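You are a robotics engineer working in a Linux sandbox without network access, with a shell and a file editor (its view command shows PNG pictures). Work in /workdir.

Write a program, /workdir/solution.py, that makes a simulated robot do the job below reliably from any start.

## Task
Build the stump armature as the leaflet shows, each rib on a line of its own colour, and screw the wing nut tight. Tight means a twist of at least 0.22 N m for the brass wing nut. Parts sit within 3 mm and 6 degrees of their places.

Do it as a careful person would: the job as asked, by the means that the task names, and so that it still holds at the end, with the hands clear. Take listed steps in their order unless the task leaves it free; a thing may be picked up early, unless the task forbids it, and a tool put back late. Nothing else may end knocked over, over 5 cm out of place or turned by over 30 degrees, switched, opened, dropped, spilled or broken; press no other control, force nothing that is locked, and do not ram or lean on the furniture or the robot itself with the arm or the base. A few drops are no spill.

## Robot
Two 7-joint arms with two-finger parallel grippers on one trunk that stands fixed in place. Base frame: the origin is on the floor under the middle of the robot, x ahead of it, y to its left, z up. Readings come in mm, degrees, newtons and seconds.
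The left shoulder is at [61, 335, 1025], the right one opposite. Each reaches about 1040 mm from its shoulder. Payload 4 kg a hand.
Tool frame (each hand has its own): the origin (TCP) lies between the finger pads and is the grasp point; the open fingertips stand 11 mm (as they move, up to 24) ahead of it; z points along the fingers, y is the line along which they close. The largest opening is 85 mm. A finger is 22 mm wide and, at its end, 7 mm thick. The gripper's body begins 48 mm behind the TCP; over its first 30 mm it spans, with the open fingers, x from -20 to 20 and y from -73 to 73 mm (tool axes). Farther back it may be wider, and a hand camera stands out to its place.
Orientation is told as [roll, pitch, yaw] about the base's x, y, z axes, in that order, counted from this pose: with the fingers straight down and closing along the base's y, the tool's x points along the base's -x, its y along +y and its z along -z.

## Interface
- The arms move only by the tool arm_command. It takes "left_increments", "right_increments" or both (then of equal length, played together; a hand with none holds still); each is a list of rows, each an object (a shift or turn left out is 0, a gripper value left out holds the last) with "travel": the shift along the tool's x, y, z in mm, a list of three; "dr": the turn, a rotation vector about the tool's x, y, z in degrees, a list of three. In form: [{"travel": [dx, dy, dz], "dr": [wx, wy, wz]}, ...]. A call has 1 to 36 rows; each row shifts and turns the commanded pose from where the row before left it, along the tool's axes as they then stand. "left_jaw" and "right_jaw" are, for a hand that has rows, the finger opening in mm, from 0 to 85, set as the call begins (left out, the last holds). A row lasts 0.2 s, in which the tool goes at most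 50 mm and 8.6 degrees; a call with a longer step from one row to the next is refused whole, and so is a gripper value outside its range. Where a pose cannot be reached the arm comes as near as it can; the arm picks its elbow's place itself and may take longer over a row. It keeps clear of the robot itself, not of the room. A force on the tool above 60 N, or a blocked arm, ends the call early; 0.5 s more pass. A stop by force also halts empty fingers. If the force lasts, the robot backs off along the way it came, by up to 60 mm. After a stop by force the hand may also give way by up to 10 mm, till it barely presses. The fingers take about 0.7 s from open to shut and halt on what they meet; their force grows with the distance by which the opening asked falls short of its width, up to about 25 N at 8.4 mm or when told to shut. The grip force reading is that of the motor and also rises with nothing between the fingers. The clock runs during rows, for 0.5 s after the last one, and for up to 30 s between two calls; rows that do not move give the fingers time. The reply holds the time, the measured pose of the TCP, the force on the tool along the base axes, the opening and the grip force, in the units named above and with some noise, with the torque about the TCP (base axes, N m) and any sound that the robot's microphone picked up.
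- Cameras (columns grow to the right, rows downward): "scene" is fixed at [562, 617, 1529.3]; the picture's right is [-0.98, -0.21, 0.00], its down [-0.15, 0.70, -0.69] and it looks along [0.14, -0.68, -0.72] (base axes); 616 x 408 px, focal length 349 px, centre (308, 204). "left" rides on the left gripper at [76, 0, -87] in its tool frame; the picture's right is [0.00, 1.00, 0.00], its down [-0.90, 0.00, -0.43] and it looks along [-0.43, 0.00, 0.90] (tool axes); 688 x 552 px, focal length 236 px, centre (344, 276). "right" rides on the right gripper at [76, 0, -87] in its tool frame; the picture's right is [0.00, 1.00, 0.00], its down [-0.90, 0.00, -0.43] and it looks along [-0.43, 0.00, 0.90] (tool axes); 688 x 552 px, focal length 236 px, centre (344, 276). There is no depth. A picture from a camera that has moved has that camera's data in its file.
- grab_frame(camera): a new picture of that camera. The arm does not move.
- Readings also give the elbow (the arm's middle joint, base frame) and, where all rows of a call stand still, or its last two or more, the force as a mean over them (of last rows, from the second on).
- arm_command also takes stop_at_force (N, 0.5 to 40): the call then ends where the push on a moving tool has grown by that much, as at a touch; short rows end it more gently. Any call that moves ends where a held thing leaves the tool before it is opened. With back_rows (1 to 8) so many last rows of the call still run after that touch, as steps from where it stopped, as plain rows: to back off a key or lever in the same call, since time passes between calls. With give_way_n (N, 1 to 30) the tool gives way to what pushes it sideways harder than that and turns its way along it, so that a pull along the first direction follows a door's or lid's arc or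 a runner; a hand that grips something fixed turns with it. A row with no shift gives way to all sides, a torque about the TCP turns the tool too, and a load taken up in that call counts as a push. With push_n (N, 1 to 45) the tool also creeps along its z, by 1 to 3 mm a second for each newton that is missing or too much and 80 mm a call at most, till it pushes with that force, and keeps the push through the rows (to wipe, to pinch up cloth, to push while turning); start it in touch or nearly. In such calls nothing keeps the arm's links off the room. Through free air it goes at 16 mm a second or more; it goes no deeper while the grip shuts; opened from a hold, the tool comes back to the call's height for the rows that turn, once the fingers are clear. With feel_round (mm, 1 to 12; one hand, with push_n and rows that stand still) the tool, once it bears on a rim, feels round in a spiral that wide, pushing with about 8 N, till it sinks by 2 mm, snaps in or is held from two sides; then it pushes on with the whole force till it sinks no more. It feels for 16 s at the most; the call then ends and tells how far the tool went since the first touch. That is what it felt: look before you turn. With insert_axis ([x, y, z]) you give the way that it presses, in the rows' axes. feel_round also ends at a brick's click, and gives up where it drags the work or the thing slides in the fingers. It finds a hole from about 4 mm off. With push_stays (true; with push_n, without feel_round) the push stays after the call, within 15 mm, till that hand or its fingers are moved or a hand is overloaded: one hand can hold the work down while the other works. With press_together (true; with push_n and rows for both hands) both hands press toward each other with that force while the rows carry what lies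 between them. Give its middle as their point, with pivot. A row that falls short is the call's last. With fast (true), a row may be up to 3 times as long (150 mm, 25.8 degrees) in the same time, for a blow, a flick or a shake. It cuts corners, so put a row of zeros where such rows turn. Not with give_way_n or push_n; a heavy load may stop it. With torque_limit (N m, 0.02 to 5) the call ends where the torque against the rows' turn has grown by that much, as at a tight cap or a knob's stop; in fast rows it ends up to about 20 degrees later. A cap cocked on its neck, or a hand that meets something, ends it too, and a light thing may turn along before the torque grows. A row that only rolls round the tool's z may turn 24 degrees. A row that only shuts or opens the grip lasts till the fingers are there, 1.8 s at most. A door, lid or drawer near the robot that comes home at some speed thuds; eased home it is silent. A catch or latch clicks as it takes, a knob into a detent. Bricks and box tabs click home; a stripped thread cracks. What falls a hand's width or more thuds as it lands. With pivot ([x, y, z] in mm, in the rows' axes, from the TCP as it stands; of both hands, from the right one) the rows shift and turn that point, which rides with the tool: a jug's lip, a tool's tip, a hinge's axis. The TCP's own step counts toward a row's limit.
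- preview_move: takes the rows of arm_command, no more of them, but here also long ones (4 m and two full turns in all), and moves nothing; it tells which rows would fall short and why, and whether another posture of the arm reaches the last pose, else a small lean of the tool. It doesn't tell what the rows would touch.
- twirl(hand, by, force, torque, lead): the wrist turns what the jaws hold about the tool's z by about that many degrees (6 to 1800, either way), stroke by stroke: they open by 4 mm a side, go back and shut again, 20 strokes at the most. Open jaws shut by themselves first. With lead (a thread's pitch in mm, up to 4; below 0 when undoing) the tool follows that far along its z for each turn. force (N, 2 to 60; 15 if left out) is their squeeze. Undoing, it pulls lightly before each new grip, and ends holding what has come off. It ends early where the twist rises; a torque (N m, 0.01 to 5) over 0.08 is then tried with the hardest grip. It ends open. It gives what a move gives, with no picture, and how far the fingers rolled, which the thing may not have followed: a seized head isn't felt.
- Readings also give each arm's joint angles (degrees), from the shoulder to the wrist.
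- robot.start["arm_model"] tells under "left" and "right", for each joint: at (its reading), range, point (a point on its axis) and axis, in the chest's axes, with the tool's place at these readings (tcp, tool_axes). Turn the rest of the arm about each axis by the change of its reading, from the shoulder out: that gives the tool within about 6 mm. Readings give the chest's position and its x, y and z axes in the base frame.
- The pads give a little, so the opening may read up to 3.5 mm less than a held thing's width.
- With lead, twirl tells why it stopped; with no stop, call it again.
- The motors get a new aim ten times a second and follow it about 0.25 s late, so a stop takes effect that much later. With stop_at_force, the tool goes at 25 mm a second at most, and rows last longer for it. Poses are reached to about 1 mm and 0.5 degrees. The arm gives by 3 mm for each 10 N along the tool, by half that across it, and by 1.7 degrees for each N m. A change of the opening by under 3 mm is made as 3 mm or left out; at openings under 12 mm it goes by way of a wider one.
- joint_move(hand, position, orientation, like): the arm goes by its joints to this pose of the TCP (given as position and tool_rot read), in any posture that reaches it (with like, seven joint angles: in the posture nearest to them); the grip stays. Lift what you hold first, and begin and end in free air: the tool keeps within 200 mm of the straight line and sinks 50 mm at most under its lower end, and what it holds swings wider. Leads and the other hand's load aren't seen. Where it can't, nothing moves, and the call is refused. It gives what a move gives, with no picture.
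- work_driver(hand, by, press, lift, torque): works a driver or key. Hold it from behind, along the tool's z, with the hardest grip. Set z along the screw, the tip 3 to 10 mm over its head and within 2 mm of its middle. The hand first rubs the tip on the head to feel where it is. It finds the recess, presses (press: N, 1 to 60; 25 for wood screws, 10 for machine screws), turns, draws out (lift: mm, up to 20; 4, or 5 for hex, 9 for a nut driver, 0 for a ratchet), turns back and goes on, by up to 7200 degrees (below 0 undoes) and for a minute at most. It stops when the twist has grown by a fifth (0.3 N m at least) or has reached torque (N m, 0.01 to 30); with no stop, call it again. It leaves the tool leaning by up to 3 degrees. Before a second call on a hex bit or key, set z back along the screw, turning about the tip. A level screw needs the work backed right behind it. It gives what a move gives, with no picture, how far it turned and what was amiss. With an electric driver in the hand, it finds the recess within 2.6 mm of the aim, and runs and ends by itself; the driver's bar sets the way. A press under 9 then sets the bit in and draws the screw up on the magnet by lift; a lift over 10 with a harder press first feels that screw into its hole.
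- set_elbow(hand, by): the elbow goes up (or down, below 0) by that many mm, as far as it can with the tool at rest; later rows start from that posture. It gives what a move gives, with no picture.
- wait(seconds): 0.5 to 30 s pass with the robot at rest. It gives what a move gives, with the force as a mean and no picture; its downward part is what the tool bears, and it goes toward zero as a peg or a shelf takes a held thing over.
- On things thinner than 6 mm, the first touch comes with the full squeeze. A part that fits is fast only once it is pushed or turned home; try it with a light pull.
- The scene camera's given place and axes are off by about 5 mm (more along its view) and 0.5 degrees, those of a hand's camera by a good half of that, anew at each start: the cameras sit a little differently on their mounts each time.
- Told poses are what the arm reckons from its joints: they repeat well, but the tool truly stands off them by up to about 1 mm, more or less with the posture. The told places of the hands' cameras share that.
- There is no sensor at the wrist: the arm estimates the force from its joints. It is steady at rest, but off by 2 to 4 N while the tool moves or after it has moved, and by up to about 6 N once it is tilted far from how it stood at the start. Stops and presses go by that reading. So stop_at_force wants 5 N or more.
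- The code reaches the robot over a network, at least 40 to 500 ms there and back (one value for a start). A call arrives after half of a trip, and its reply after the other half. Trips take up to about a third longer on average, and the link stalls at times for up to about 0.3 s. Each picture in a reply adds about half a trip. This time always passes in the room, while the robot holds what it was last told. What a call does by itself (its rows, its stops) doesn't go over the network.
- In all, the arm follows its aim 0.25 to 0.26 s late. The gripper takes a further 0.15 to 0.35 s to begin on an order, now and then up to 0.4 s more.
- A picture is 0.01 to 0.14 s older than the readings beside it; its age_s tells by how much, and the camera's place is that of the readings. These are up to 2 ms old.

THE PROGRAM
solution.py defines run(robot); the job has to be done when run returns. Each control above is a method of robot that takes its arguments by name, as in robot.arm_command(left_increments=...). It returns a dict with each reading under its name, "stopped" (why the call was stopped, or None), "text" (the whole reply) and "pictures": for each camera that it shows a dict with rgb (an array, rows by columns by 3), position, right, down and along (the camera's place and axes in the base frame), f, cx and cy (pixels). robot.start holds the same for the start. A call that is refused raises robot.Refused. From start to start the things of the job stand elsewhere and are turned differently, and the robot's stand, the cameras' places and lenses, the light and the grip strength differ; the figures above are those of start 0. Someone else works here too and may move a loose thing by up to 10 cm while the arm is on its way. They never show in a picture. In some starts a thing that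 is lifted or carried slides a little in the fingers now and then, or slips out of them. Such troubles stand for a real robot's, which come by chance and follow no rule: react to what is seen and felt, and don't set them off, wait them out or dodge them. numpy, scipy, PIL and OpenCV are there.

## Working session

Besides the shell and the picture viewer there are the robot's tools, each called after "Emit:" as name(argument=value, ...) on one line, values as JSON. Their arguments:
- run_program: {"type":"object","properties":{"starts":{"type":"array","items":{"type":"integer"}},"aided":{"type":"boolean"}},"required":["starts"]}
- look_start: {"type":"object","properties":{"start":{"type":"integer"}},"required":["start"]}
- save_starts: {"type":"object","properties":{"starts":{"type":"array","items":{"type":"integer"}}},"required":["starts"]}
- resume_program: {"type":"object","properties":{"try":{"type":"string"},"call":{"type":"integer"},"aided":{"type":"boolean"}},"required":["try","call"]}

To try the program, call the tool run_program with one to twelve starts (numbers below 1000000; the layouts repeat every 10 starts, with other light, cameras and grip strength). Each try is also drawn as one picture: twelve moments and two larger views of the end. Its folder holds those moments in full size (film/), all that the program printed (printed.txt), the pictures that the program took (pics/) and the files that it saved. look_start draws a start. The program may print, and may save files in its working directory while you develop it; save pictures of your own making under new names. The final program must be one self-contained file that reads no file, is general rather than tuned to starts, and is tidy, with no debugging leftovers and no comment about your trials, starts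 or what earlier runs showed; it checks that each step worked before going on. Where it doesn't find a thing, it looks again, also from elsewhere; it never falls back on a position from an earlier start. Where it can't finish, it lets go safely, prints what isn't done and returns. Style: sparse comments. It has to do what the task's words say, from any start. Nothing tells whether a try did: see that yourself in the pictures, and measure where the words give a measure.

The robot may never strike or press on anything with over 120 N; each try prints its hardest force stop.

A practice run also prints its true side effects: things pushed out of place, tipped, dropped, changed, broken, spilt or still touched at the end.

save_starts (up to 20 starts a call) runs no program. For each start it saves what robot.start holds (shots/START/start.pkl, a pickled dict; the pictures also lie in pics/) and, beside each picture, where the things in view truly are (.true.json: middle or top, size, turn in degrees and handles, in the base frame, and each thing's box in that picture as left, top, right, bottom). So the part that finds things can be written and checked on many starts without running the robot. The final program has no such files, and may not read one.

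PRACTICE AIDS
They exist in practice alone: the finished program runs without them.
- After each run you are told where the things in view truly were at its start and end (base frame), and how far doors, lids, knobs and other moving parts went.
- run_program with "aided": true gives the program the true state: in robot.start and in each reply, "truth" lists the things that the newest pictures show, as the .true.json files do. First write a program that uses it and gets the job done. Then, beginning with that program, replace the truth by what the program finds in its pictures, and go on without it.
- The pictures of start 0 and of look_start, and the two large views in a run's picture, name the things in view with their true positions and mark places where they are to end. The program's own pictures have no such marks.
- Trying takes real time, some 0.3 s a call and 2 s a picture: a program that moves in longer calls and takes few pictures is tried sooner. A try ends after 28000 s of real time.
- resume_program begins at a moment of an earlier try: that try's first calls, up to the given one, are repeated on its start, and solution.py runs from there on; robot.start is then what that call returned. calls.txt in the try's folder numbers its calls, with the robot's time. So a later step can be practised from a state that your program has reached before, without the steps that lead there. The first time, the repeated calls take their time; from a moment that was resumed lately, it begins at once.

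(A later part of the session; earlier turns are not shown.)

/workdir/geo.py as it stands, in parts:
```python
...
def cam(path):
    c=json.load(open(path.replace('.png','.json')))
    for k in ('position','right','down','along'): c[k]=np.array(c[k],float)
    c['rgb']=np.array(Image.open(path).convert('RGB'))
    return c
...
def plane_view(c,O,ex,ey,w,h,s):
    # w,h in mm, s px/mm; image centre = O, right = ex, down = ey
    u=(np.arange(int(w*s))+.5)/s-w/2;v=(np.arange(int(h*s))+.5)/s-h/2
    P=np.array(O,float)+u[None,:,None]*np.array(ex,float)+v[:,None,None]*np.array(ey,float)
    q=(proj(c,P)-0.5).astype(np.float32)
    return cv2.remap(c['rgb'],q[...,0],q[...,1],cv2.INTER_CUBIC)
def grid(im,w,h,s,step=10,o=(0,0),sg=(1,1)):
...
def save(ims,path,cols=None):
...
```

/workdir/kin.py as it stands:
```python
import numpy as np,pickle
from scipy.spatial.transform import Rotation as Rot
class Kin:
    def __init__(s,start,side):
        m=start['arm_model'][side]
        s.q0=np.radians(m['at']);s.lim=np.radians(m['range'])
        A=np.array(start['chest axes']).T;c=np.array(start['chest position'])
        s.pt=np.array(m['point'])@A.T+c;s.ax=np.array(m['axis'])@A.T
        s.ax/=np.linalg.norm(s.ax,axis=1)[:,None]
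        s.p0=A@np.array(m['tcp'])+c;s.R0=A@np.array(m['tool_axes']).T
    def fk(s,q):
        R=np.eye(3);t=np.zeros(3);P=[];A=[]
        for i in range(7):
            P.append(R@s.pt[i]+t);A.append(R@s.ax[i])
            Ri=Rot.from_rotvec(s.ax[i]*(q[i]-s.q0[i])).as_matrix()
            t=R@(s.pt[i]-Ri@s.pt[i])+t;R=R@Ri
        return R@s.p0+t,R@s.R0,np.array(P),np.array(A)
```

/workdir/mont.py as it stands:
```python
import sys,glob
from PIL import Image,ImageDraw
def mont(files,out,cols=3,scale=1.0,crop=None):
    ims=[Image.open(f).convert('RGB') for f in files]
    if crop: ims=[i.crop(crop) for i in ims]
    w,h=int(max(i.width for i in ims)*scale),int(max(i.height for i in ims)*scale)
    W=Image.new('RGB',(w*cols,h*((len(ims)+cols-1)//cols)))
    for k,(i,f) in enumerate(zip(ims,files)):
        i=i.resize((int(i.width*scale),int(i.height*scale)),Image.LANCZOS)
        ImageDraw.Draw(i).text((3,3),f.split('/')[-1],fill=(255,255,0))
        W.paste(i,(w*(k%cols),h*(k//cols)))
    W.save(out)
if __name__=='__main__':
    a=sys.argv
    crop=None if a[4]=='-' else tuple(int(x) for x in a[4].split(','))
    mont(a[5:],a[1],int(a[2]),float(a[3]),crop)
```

```bash
cd /workdir; grep -E "^(l|r) " runs/005_start7/printed.txt | cut -c1-170 | head -76; python3 mont.py v/a.png 4 0.6 - $(ls runs/005_start7/pics/*.png | tail -n +4)
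```

```text
l jump [600.0, 200.0, 1050.0] err [0.4, -0.4, 0.2] [0.1, -0.0, 0.2] F [-0.1, -2.2, 0.7] w 85.1 [10, 10, -3, 123, 12, -7, -10] 
r jump [600.0, -380.0, 1020.0] err [-0.3, -0.5, -0.2] [-0.1, -0.2, 0.1] F [0.6, -0.9, -2.5] w 85.1 [-4, 24, 2, 81, -1, 62, 1] 
l go [700.0, 150.0, 900.0] err [-0.2, -0.1, -0.4] [-0.2, -0.2, -0.3] F [-1.9, 0.2, 1.2] w 85.1 [19, 38, 5, 113, 4, -27, -6] 
l zero [700.0, 150.0, 900.0] err [-0.4, -0.4, -0.5] [-0.2, -0.2, -0.3] F [-1.3, 0.1, 1.6] w 85.1 [19, 38, 5, 113, 4, -27, -6] 
l zero [700.0, 150.0, 900.0] err [-0.4, -0.4, -0.6] [-0.2, -0.2, -0.3] F [-1.2, 0.0, 1.4] w 85.1 [19, 38, 5, 113, 4, -27, -6] 
l zero [700.0, 150.0, 900.0] err [-0.4, -0.4, -0.6] [-0.2, -0.2, -0.3] F [-1.4, 0.1, 1.5] w 85.1 [19, 38, 5, 113, 4, -27, -6] 
l go [700.0, 150.0, 900.0] err [0.1, 0.5, 0.4] [0.1, 0.4, 0.2] F [-0.9, -1.5, 0.7] w 85.1 [20, 38, 5, 113, 3, -26, -6] 
l go [700.0, 150.0, 900.0] err [-0.2, -0.4, 0.3] [-0.2, -0.2, -0.3] F [-0.3, -0.5, 1.2] w 85.1 [19, 38, 5, 113, 3, -27, -6] 
l go [700.0, 150.0, 900.0] err [0.3, 0.9, -0.2] [-0.2, -0.2, 0.2] F [0.0, -0.6, 1.4] w 85.1 [20, 38, 5, 113, 3, -27, -6] 
l raw[0.5, 0, 0] [700.0, 150.0, 900.0] err [0.2, 0.7, -0.3] [-0.2, -0.2, 0.2] F [0.1, -0.6, 1.3] w 85.1 [20, 38, 5, 113, 3, -27, -6] 
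l raw[0.5, 0, 0] [700.0, 150.0, 900.0] err [0.8, 0.1, -0.3] [-0.2, -0.2, 0.2] F [-0.3, -0.6, 1.1] w 85.1 [20, 39, 5, 113, 3, -27, -6] 
l raw[0, 0.5, 0] [700.0, 150.0, 900.0] err [0.8, 0.2, -0.3] [-0.2, -0.2, 0.2] F [-0.3, -0.5, 1.2] w 85.1 [20, 39, 5, 113, 3, -27, -6] 
l raw[0, 0.5, 0] [700.0, 150.0, 900.0] err [1.7, 0.9, 0.0] [-0.2, -0.2, 0.2] F [-0.2, -0.9, 1.7] w 85.1 [19, 39, 5, 113, 3, -27, -6] 
l raw[0, 0, 0.5] [700.0, 150.0, 900.0] err [1.6, 0.9, -0.1] [-0.2, -0.2, 0.2] F [-0.2, -0.7, 1.8] w 85.1 [19, 39, 5, 113, 3, -27, -6] 
l raw[0, 0, 0.5] [700.0, 150.0, 900.0] err [0.5, 1.6, 0.9] [-0.2, -0.2, 0.2] F [-0.7, -0.2, 1.8] w 85.1 [19, 38, 5, 113, 3, -27, -6] 
l raw[-1, 0, 0] [700.0, 150.0, 900.0] err [0.2, 0.9, 0.6] [-0.1, -0.1, 0.2] F [-0.6, 0.1, 1.5] w 85.1 [20, 38, 5, 113, 3, -27, -6] 
l raw[0, -1, 0] [700.0, 150.0, 900.0] err [0.2, 0.9, 0.8] [-0.2, -0.2, 0.2] F [-0.2, 0.6, 1.5] w 85.1 [20, 38, 5, 113, 3, -27, -6] 
l raw[0, 0, -1] [700.0, 150.0, 900.0] err [-0.4, -0.1, 0.0] [-0.2, -0.2, 0.2] F [0.2, 1.3, 2.1] w 85.1 [20, 38, 5, 113, 2, -27, -6] 
l raw[5, 0, 0] [700.0, 150.0, 900.0] err [4.7, 0.4, -0.4] [-0.1, -0.1, 0.2] F [-1.1, -0.3, 1.5] w 85.1 [19, 39, 5, 112, 3, -26, -6] 
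l raw[-5, 0, 0] [700.0, 150.0, 900.0] err [-0.3, 0.4, -0.6] [-0.2, -0.2, 0.2] F [0.3, -1.6, 1.1] w 85.1 [21, 39, 7, 113, 4, -27, -7] 
l raw[0, 0, 30] [700.0, 150.0, 900.0] err [0.0, -0.1, 29.7] [0.0, 0.1, 0.2] F [-0.1, -1.1, 1.3] w 85.1 [21, 35, 6, 112, 4, -22, -7] 
l raw[0, 0, -30] [700.0, 150.0, 900.0] err [0.5, -0.2, 0.2] [0.0, 0.0, 0.2] F [-0.3, -0.6, 0.3] w 85.1 [21, 38, 6, 113, 4, -27, -7] 
l go [600.0, 250.0, 950.0] err [-0.4, -0.1, -0.5] [0.1, -0.0, -0.1] F [1.5, -0.1, 1.4] w 85.1 [3, 23, 1, 132, 21, -31, -11] 
l go [600.0, 250.0, 950.0] err [-0.3, -0.1, 0.8] [0.1, -0.0, -0.1] F [0.8, -0.5, 0.9] w 85.1 [3, 23, 1, 132, 21, -31, -11] 
l go [600.0, 250.0, 950.0] err [0.1, 0.6, -0.6] [0.1, -0.0, 0.4] F [1.0, -1.5, 1.0] w 85.1 [4, 23, 1, 132, 20, -31, -11] 
l go [520.0, 100.0, 1050.0] err [-0.1, -0.2, 0.7] [0.1, 0.1, -0.1] F [-0.8, 3.7, -3.6] w 85.1 [-31, 43, -30, 112, 101, -67, -31] 
l go [500.0, -140.0, 1000.0] err [-0.8, 0.0, 0.5] [-0.0, 0.0, -0.1] F [-0.4, 1.4, -2.8] w 85.1 [-2, 54, -38, 111, 65, -49, -5] 
r go [706.0, -439.4, 980.0] err [0.5, 0.0, 0.1] [0.1, 0.4, -0.4] F [1.6, 1.1, -0.5] w 27.9 [-10, 42, 2, 57, -3, 69, 7] 
r go [726.0, -439.4, 900.0] err [0.3, 1.4, 0.5] [-0.2, -0.1, 0.2] F [-1.5, 0.0, -1.3] w 27.9 [-9, 48, 2, 61, -3, 59, 7] 
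r go [726.0, -439.4, 900.0] err [-0.4, -1.3, -0.6] [0.3, -0.3, 0.1] F [0.2, 0.4, -2.1] w 27.9 [-10, 48, 1, 61, -3, 58, 8] 
r go [726.0, -439.4, 858.0] err [-0.6, 0.5, -1.2] [-0.2, 0.0, 0.1] F [1.6, -0.3, -0.9] w 27.9 [-9, 50, 2, 64, -3, 53, 8] 
r go [725.4, -438.9, 856.8] err [0.2, -0.1, 0.3] [0.1, 0.1, 0.0] F [1.5, 1.0, -0.2] w 8.7 [-9, 51, 2, 64, -3, 54, 8] 
r go [726.0, -439.4, 890.0] err [0.6, -0.2, 0.1] [-0.1, 0.2, 0.1] F [-0.6, -0.4, -1.8] w 8.7 [-9, 49, 2, 61, -3, 58, 8] 
r go [696.0, -439.4, 1000.0] err [-0.8, -0.3, 0.1] [-0.1, 0.2, 0.1] F [1.3, 0.0, -3.0] w 8.7 [-10, 40, 2, 58, -3, 70, 8] 
r go [500.0, -300.0, 1080.0] err [0.0, 0.3, -0.7] [-0.0, -0.4, -0.1] F [0.3, 1.1, -1.9] w 8.7 [3, 9, -2, 92, 1, 67, -5] 
r go [500.0, -190.0, 1080.0] err [0.4, -0.4, 0.3] [0.3, -0.0, -0.1] F [-0.3, -0.8, -3.1] w 8.7 [15, 13, -7, 87, 6, 69, -23] 
r go [540.0, -190.0, 1080.0] err [-0.4, 1.7, 0.5] [-0.2, 0.1, -0.1] F [0.8, 1.9, -1.5] w 8.7 [14, 18, -6, 80, 6, 71, -22] 
r go [500.0, -300.0, 1080.0] err [1.6, -0.9, -0.4] [0.1, 0.1, 0.0] F [1.2, 1.1, -2.2] w 8.7 [2, 10, -3, 91, 2, 68, -5] 
r go [696.0, -439.4, 1000.0] err [0.6, 0.9, 0.1] [-0.0, -0.2, 0.5] F [1.3, 1.3, -2.0] w 8.7 [-10, 40, 1, 58, -2, 70, 8] 
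r go [726.0, -439.4, 890.0] err [-0.9, -0.9, -0.3] [0.1, 0.2, -0.1] F [0.8, -0.3, -1.3] w 8.7 [-10, 49, 1, 62, -3, 58, 7] 
r go [726.0, -439.4, 858.0] err [-0.6, 0.1, 0.5] [-0.1, -0.1, -0.0] F [0.8, 0.9, -1.2] w 8.7 [-9, 50, 1, 64, -3, 53, 7] 
r go [725.4, -439.3, 858.5] err [0.6, 0.9, 0.4] [-0.0, -0.1, -0.0] F [1.2, 0.4, -1.4] w 27.9 [-9, 50, 1, 64, -3, 53, 7] 
r go [706.0, -439.4, 980.0] err [0.4, -1.1, 0.0] [0.1, -0.0, -0.1] F [0.6, -0.4, -2.2] w 27.9 [-10, 42, 1, 58, -2, 68, 7] 
r go [716.0, -302.0, 980.0] err [-0.4, -0.3, -0.6] [0.1, 0.1, -0.1] F [0.1, 1.5, -1.4] w 27.9 [4, 42, 2, 58, 0, 68, -6] 
r go [736.0, -302.0, 900.0] err [0.7, 1.0, -0.7] [-0.2, 0.0, -0.0] F [0.6, 1.1, -1.3] w 27.9 [4, 49, 2, 60, 0, 59, -7] 
r go [736.0, -302.0, 900.0] err [-0.1, -0.4, 0.5] [-0.2, 0.0, -0.0] F [0.5, 0.8, -2.0] w 27.9 [4, 48, 2, 60, 0, 59, -6] 
r go [736.0, -302.0, 858.0] err [-0.2, 0.1, -1.0] [0.3, -0.1, -0.0] F [0.6, 0.1, -0.8] w 27.9 [4, 51, 2, 64, -1, 53, -6] 
r go [735.8, -301.9, 857.0] err [0.1, 0.0, 0.6] [-0.1, 0.0, -0.0] F [0.6, -0.2, -0.6] w 8.7 [4, 51, 2, 64, -1, 53, -6] 
r go [736.0, -302.0, 890.0] err [-0.4, 0.9, -0.1] [-0.2, 0.1, -0.0] F [0.4, 1.2, -1.9] w 8.7 [4, 49, 2, 61, 0, 58, -7] 
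r go [706.0, -302.0, 1000.0] err [0.3, -1.0, 0.3] [0.1, 0.1, -0.1] F [-0.3, 0.9, -2.1] w 8.7 [4, 40, 2, 58, 0, 70, -6] 
r go [500.0, -300.0, 1080.0] err [15.8, -1.5, -6.4] [0.2, -0.3, -0.1] F [0.6, 0.9, 0.2] w 0.0 [4, 11, 0, 90, 1, 66, -4] stopped in row 6 (right hand): the held thing left
r go [500.0, -190.0, 1080.0] err [-0.9, 0.3, -0.4] [-0.0, -0.1, -0.2] F [-0.4, 0.3, -1.2] w 0.0 [17, 12, -4, 87, 6, 69, -23] 
r go [540.0, -190.0, 1080.0] err [1.0, -0.5, 0.6] [0.1, 0.0, 0.2] F [0.2, 0.8, -1.5] w 0.0 [16, 18, -4, 80, 5, 71, -20] 
r go [500.0, -300.0, 1080.0] err [-0.9, 0.7, 0.4] [0.1, -0.0, -0.1] F [-0.4, 0.6, -1.6] w 0.0 [4, 9, 0, 91, 1, 68, -5] 
r go [706.0, -302.0, 1000.0] err [0.7, -0.4, 0.1] [-0.5, 0.2, 0.2] F [0.9, 0.7, -0.1] w 0.0 [4, 40, 2, 57, 1, 71, -7] 
r go [736.0, -302.0, 890.0] err [-0.6, 0.4, -1.2] [0.4, -0.2, -0.3] F [0.8, 0.1, -1.6] w 0.0 [3, 49, 1, 62, 0, 57, -7] 
r go [736.0, -302.0, 858.0] err [0.2, 0.3, 1.0] [0.0, 0.1, 0.2] F [0.7, 0.2, -0.8] w 0.0 [4, 51, 2, 63, 0, 54, -7] 
r go [736.2, -301.7, 859.0] err [-0.1, 0.0, -0.2] [-0.1, 0.0, -0.0] F [0.8, 0.1, -0.8] w 27.9 [4, 51, 2, 63, 0, 54, -7] 
r go [716.0, -302.0, 980.0] err [-0.2, -0.1, -0.1] [-0.0, -0.1, -0.2] F [0.2, 1.7, -2.2] w 27.9 [4, 42, 2, 58, 0, 68, -7] 
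l go [520.0, 100.0, 1050.0] err [0.1, 0.2, -0.5] [0.1, 0.0, 0.0] F [1.3, 1.7, -3.8] w 85.1 [-32, 44, -32, 112, 102, -66, -31] 
r go [570.0, -480.0, 800.0] err [0.0, 1.0, 0.2] [0.4, -0.1, 0.2] F [-0.9, 0.8, -1.8] w 84.7 [-17, 45, -1, 87, 0, 48, 16] 
r go [570.0, -480.0, 775.0] err [0.5, -2.0, -0.1] [-0.2, 0.2, 0.1] F [-0.3, 1.3, -2.0] w 84.7 [-17, 48, 0, 87, 1, 45, 16] 
r go [570.0, -480.0, 745.0] err [0.6, 1.0, 5.0] [-0.0, 0.1, 0.1] F [0.9, 1.0, -1.9] w 85.1 [-17, 50, -1, 88, 1, 42, 16] stopped in row 29 (right hand): the force on the t
r go [570.0, -480.0, 800.0] err [-1.5, 0.3, -0.4] [-0.2, -0.3, -0.4] F [1.4, 1.5, -0.8] w 84.7 [-17, 45, 0, 88, 1, 47, 16] 
r go [570.0, -480.0, 800.0] err [0.8, -0.8, 0.0] [0.1, 0.2, 0.1] F [0.7, 0.1, -0.9] w 60.0 [-17, 46, -1, 86, 1, 48, 16] 
r go [570.0, -480.0, 775.0] err [1.0, 0.3, 1.1] [-0.0, 0.1, 0.1] F [0.2, 0.6, -2.5] w 60.0 [-17, 48, -1, 87, 1, 45, 16] 
r go [570.0, -480.0, 745.0] err [0.2, -0.1, 13.0] [0.1, 0.2, 0.1] F [-0.2, 0.6, -0.6] w 60.0 [-17, 49, -1, 88, 1, 43, 16] stopped in row 21 (right hand): the force on the
r go [570.0, -480.0, 800.0] err [-0.3, 0.7, -0.5] [-0.2, -0.2, 0.1] F [-0.1, -0.2, -2.2] w 60.0 [-17, 45, -1, 88, 1, 47, 16] 
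r go [570.0, -480.0, 800.0] err [0.1, 0.5, 0.6] [-0.2, -0.3, 0.1] F [0.0, 0.0, -1.5] w 40.1 [-17, 45, -1, 87, 1, 47, 16] 
r go [570.0, -480.0, 775.0] err [0.0, -0.6, -0.2] [0.2, 0.3, -0.4] F [0.1, 0.1, -0.9] w 40.1 [-17, 48, -1, 87, 0, 45, 16] 
r go [570.0, -480.0, 745.0] err [-0.4, -0.7, 16.7] [0.1, 0.3, -0.4] F [0.3, 0.5, -0.2] w 40.1 [-17, 49, -1, 88, 0, 44, 16] stopped in row 15 (right hand): the force on th
r go [570.0, -480.0, 800.0] err [0.2, 0.1, -0.1] [-0.1, -0.1, 0.2] F [0.3, 0.3, -1.2] w 40.1 [-17, 45, -1, 87, 1, 48, 16] 
r go [570.0, -480.0, 800.0] err [-0.4, 0.1, -0.1] [-0.1, -0.1, 0.1] F [0.1, 0.0, -1.3] w 24.9 [-17, 45, -1, 87, 1, 47, 16] 
r go [570.0, -480.0, 775.0] err [1.0, 1.1, 0.4] [0.4, -0.1, 0.2] F [0.6, 1.6, -2.7] w 24.9 [-17, 48, -1, 88, 0, 45, 16] 
r go [570.0, -480.0, 745.0] err [0.9, 0.3, 18.2] [0.4, 0.0, 0.1] F [0.5, -0.4, -0.7] w 24.9 [-17, 49, -1, 88, 0, 44, 16] stopped in row 15 (right hand): the force on the 
r go [570.0, -480.0, 800.0] err [-1.2, 0.3, -0.3] [-0.3, -0.2, -0.4] F [-0.9, -0.2, -0.8] w 24.9 [-17, 45, 0, 88, 1, 47, 16] 
```

View /workdir/v/a.png

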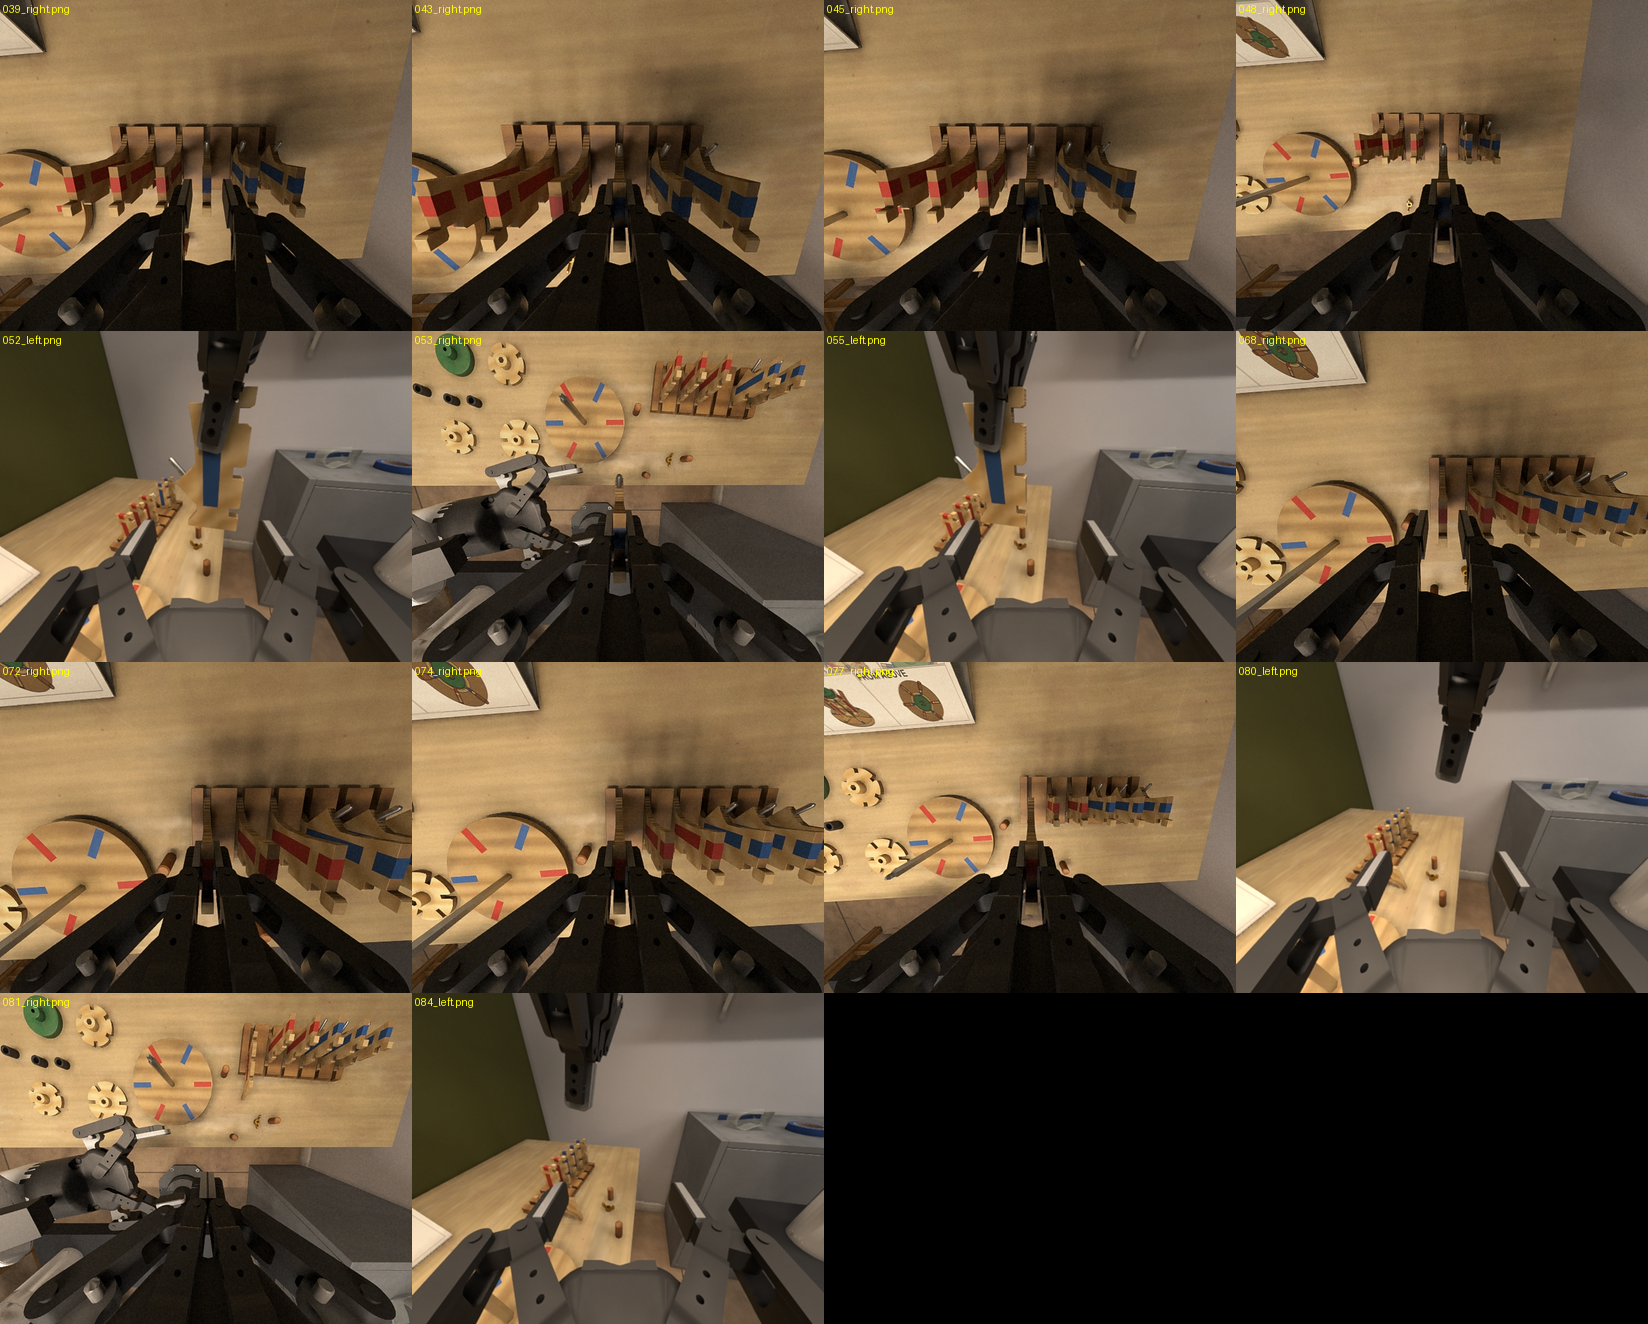

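```bash
cd /workdir; python3 - <<'E'
import sys; sys.path.insert(0,'/workdir')
from geo import *
P='/workdir/runs/005_start7/pics/'
a=cam(P+'052_left.png');b=cam(P+'055_left.png');c=cam('/workdir/runs/004_start7/pics/026_left.png')
def side(c,x,y,z): return grid(plane_view(c,[x,y,z],[1,0,0],[0,0,-1],100,170,6),100,170,6,10,(10,-40),(1,-1))
save([side(a,510.4,-185.9,1040.3),side(b,549.6,-183.8,1040.5),side(c,529.9,-196,1009.8)],'/workdir/v/a.png')
E
```

```text
(no output)
```

View /workdir/v/a.png

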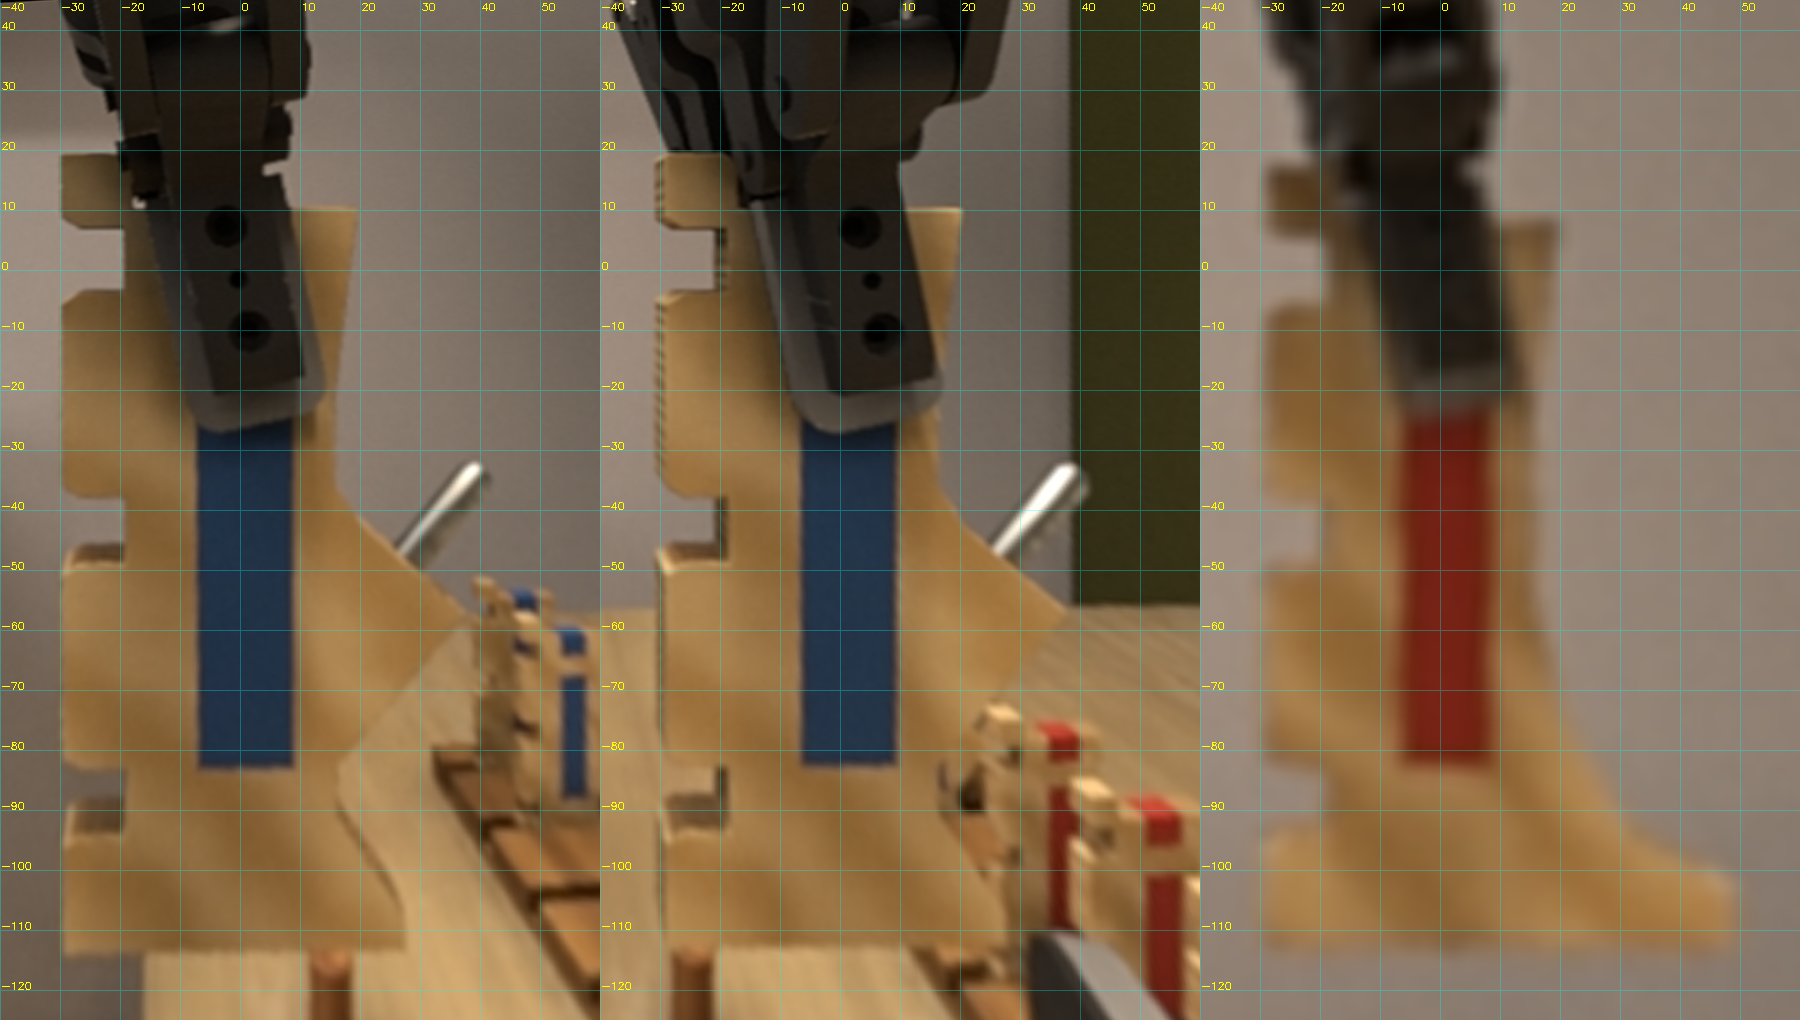

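```bash
cd /workdir
mkdir -p src; cat > src/a_head.py <<'E'
import cv2
import numpy as np
from scipy import ndimage
from scipy.optimize import least_squares
from scipy.spatial.transform import Rotation as Rot

TABLE = 740.0
DECK = 762.0
TIP = 929.0
UP = np.array([0.0, 0.0, 1.0])
FLIP = np.diag([-1.0, 1.0, -1.0])


class Failed(Exception):
    pass


def rot(axis, deg):
    c, s = np.cos(np.radians(deg)), np.sin(np.radians(deg))
    return np.array({'x': [[1, 0, 0], [0, c, -s], [0, s, c]],
                     'y': [[c, 0, s], [0, 1, 0], [-s, 0, c]],
                     'z': [[c, -s, 0], [s, c, 0], [0, 0, 1]]}[axis], float)


def spin(v):
    return Rot.from_rotvec(v, degrees=True).as_matrix()


def unspin(R):
    return Rot.from_matrix(R).as_rotvec(degrees=True)


def wrap(a, period=360.0):
    return (a + period / 2) % period - period / 2


def norm(v):
    return float(np.linalg.norm(v))


def unit(v):
    return np.asarray(v, float) / max(norm(v), 1e-9)


def way(az):
    return np.array([np.cos(np.radians(az)), np.sin(np.radians(az)), 0.0])


def azimuth(v):
    return float(np.degrees(np.arctan2(v[1], v[0])))


def at(p, z):
    return np.array([p[0], p[1], z], float)


def tool(az, tilt):
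    """Tool axes with the camera towards az and the fingers tilted from straight down that way."""
    return rot('z', az) @ rot('y', -tilt) @ np.diag([1.0, -1.0, -1.0])


def tip_reach(opening):
    return float(np.interp(opening, [12, 25, 40, 60, 85], [23.5, 23.2, 21.7, 18.0, 10.5]))

E
cat > src/b_arm.py <<'E'

# ---------------------------------------------------------------- arms

class Arm:
    LIMITS = np.array([175, 126, 175, 145, 175, 117, 175.0])
    UPPER, FORE, HAND = 420.8, 314.3, 309.5

    def __init__(self, robot, side):
        self.robot, self.side = robot, side
        self.sign = 1 if side == 'left' else -1
        self.shoulder = np.array([60.0, 331.0 * self.sign, 1025.0])
        self.mount = np.zeros(6)
        self.read(robot.start)
        self.aim, self.aim_R = self.p, self.R
        self.jaw = 85.0

    def read(self, reply):
        s = self.side
        self.reply = reply
        self.p = np.array(reply[s + '_position'], float)
        self.R = Rot.from_euler('xyz', reply[s + '_tool_rot'], degrees=True).as_matrix() @ FLIP
        self.force = np.array(reply[s + '_wrist_force'], float)
        self.width = reply[s + '_gripper_width']
        self.joints = np.array(reply[s + '_joint angles'], float)
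        self.stopped = reply['stopped']

    def facing(self, p):
        return azimuth(np.asarray(p) - self.shoulder)

    def stretch(self, p, R):
        return norm(p - self.HAND * R[:, 2] - self.shoulder)

    def posture(self, p, R):
        """Elbow-up joint angles for a pose and their cost; the cost is high near joint limits."""
        a, b, d = self.UPPER, self.FORE, self.stretch(p, R)
        if not 250 < d < 730:
            return 1e3, None
        wrist = p - self.HAND * R[:, 2]
        n = (wrist - self.shoulder) / d
        up = unit(UP - n * n[2])
        along = (a * a - b * b + d * d) / (2 * d)
        best = 1e3, None
        for swivel in range(-70, 71, 10):
            elbow = self.shoulder + n * along + np.sqrt(a * a - along ** 2) * (spin(n * swivel) @ up)
            u = (elbow - self.shoulder) / a
            q1, q2 = azimuth(u), np.degrees(np.arccos(u[2]))
            A = rot('z', q1) @ rot('y', q2)
            g = A.T @ (wrist - elbow) / b
            q3, q4 = azimuth(g), np.degrees(np.arccos(g[2]))
            M = (A @ rot('z', q3) @ rot('y', q4)).T @ R @ np.diag([-1.0, -1.0, 1.0])
            q5, q6, q7 = azimuth(M[:, 2]), np.degrees(np.arccos(M[2, 2])), azimuth([-M[2, 0], M[2, 1]])
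            for w in ((q5, q6, q7), (wrap(q5 + 180), -q6, wrap(q7 + 180))):
                q = np.array([-q1, q2, q3, q4, *w]) * [self.sign, 1, self.sign, 1, self.sign, 1, self.sign]
                cost = abs(swivel) / 30 + abs(q[4]) / 90 + np.sum(np.maximum(0, 20 - self.LIMITS + abs(q)) ** 2) / 60
                if cost < best[0]:
                    best = cost, q
        return best

    def jump(self, p, R):
        p = np.asarray(p, float)
        rpy = Rot.from_matrix(R @ FLIP).as_euler('xyz', degrees=True)
        self.read(self.robot.joint_move(hand=self.side, position=p.tolist(), orientation=rpy.tolist(),
                                        like=self.posture(p, R)[1].tolist()))
        self.aim, self.aim_R = (self.p, self.R) if self.stopped else (p, R)
        trace(self, 'jump', p, R)  #DEV

    def between(self, p0, R0, p1, R1, step, turn):
        """Poses along a straight line; the wrist turns the way that keeps its last joint in range."""
        az0, az1 = (azimuth(R[:, 0] + np.cross(UP, R[:, 1])) for R in (R0, R1))
        f0, f1 = self.facing(p0), self.facing(p1)
        rel0 = wrap(az0 - f0)
        if abs(rel0) > 140 and rel0 * self.sign * self.joints[6] > 0 and p0 is self.aim:
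            rel0 -= 360 * np.sign(rel0)
        d_az = f1 + wrap(az1 - f1) - f0 - rel0
        if abs(wrap(d_az)) < 25:
            d_az = wrap(d_az)
        rest0 = rot('z', -az0) @ R0
        lean = unspin(rot('z', -az1) @ R1 @ rest0.T)
        n = int(max(1, np.ceil(norm(p1 - p0) / step), np.ceil((abs(d_az) + norm(lean)) / turn)))
        return [(p0 + (p1 - p0) * k, rot('z', az0 + d_az * k) @ spin(lean * k) @ rest0)
                for k in np.arange(1, n + 1) / n]

    def play(self, poses, jaw=None, **options):
        if jaw is not None:
            self.jaw = jaw
        for i in range(0, len(poses), 36):
            rows = []
            for p, R in poses[i:i + 36]:
                rows.append({'travel': (self.aim_R.T @ (p - self.aim)).tolist(),
                             'dr': unspin(self.aim_R.T @ R).tolist()})
                self.aim, self.aim_R = p, R
            call = {self.side + '_increments': rows, **options}
            if jaw is not None and i == 0:
                call[self.side + '_jaw'] = float(jaw)
            self.read(self.robot.arm_command(**call))
            if self.stopped or options.keys() & {'push_n', 'give_way_n'} or norm(self.p - self.aim) > 6:
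                self.aim, self.aim_R = self.p, self.R
                break
        trace(self, 'play', *poses[-1], options)  #DEV
        return not self.stopped

    def go(self, *stops, jaw=None, step=40.0, turn=8.0, **options):
        """Move through stops, each a position or a (position, axes) pair."""
        poses, p0, R0 = [], self.aim, self.aim_R
        for stop in stops:
            p1, R1 = stop if isinstance(stop, tuple) else (stop, R0)
            p1 = np.array(p1, float)
            poses += self.between(p0, R0, p1, R1, step, turn)
            p0, R0 = p1, R1
        done = self.play(poses, jaw, **options)
        if done and not options:
            self.aim = (self.aim + self.p) / 2
            self.aim_R = spin(unspin(self.R @ self.aim_R.T) / 2) @ self.aim_R
        return done

    def settle(self, p, R, within=0.45):
        for _ in range(4):
            if norm(self.p - p) < within and norm(unspin(self.R @ R.T)) < 0.45:
                break
            if not self.go((p, R)):
                return False
        return True

    def grip(self, opening, rows=1):
        self.play([(self.aim, self.aim_R)] * rows, opening)

    def look(self):
        return View(self.robot.grab_frame(camera=self.side)['pictures'][self.side], self)

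E
cat > src/dev.py <<'E'

import pickle
def trace(s,what,p,R,opt=None):
    e=unspin(s.R@R.T)
    print('%.0f'%s.reply['t'],s.side[0],what,np.round(p,1).tolist(),'err',(s.p-p).round(1).tolist(),e.round(1).tolist(),'F',s.force.tolist(),'w',s.width,s.joints.round().astype(int).tolist(),opt or '',(s.stopped or '')[:90], s.reply.get('sound',''))
def truth(robot,name,rep=None):
    return [t for t in (rep or robot.start).get('truth',[]) if name in t['name']]
E
cat src/a_head.py src/b_arm.py src/dev.py > solution.py; cat >> solution.py <<'E'
LOG=[]
def View(pic,arm):
    LOG.append((arm.side,pic,arm.p,arm.R,arm.width,arm.tag))
def run(robot):
    L=Arm(robot,'left');A=Arm(robot,'right')
    B=at(truth(robot,'base')[0]['centre'],0)
    def look(a,tag,p,R,**k):
        a.go((p,R),**k);a.tag=tag;a.look()
    for a in (L,A): a.go(at(a.p,max(a.p[2],1080)))
    A.jump([520,-400,1080],tool(0,10))
    L.jump([560,260,1080],tool(0,10))
    look(L,'survey',[620,220,1000],tool(0,10))
    f=L.facing(B)
    for k,(daz,t,r,z) in enumerate([(0,25,-110,980),(45,45,-70,980),(-45,40,-70,980),(0,55,-25,965)]):
        look(L,'base%d'%k,at(B,z)+r*way(f+daz),tool(f+daz,t))
    L.go(at(B,1000)+[0,200,0])
    for t in truth(robot,'disc')+truth(robot,'spacer'):
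        c=np.array(t['centre']);f=L.facing(c)
        look(L,t['name'],at(c,830)-45*way(f),tool(f,55),jaw=50)
    L.go([650,250,950]);L.go(([520,330,1050],tool(0,10)))
    look(A,'survey',[560,-340,1000],tool(0,10))
    f=A.facing(B)
    for k,(daz,t,r,z) in enumerate([(0,25,-110,980),(80,10,-60,975),(-80,10,-60,975),(0,50,-60,965)]):
        look(A,'base%d'%k,at(B,z)+r*way(f+daz),tool(f+daz,t))
    look(A,'survey2',[530,-340,900],tool(0,10))
    A.go([600,-400,960])
    look(A,'rack',[700,-400,940],tool(0,15))
    for t in truth(robot,'stub')[:2]:
        c=np.array(t['centre']);f=A.facing(c)+(45 if c[0]<600 else 0)
        A.go((at(c,950)-45*way(f),tool(f,50)))
        look(A,t['name'],at(c,850)-45*way(f),tool(f,50),jaw=40)
        A.go(at(A.p,950))
    pickle.dump((LOG,robot.start['truth']),open('log.pkl','wb'))
E
```

```text
(no output)
```

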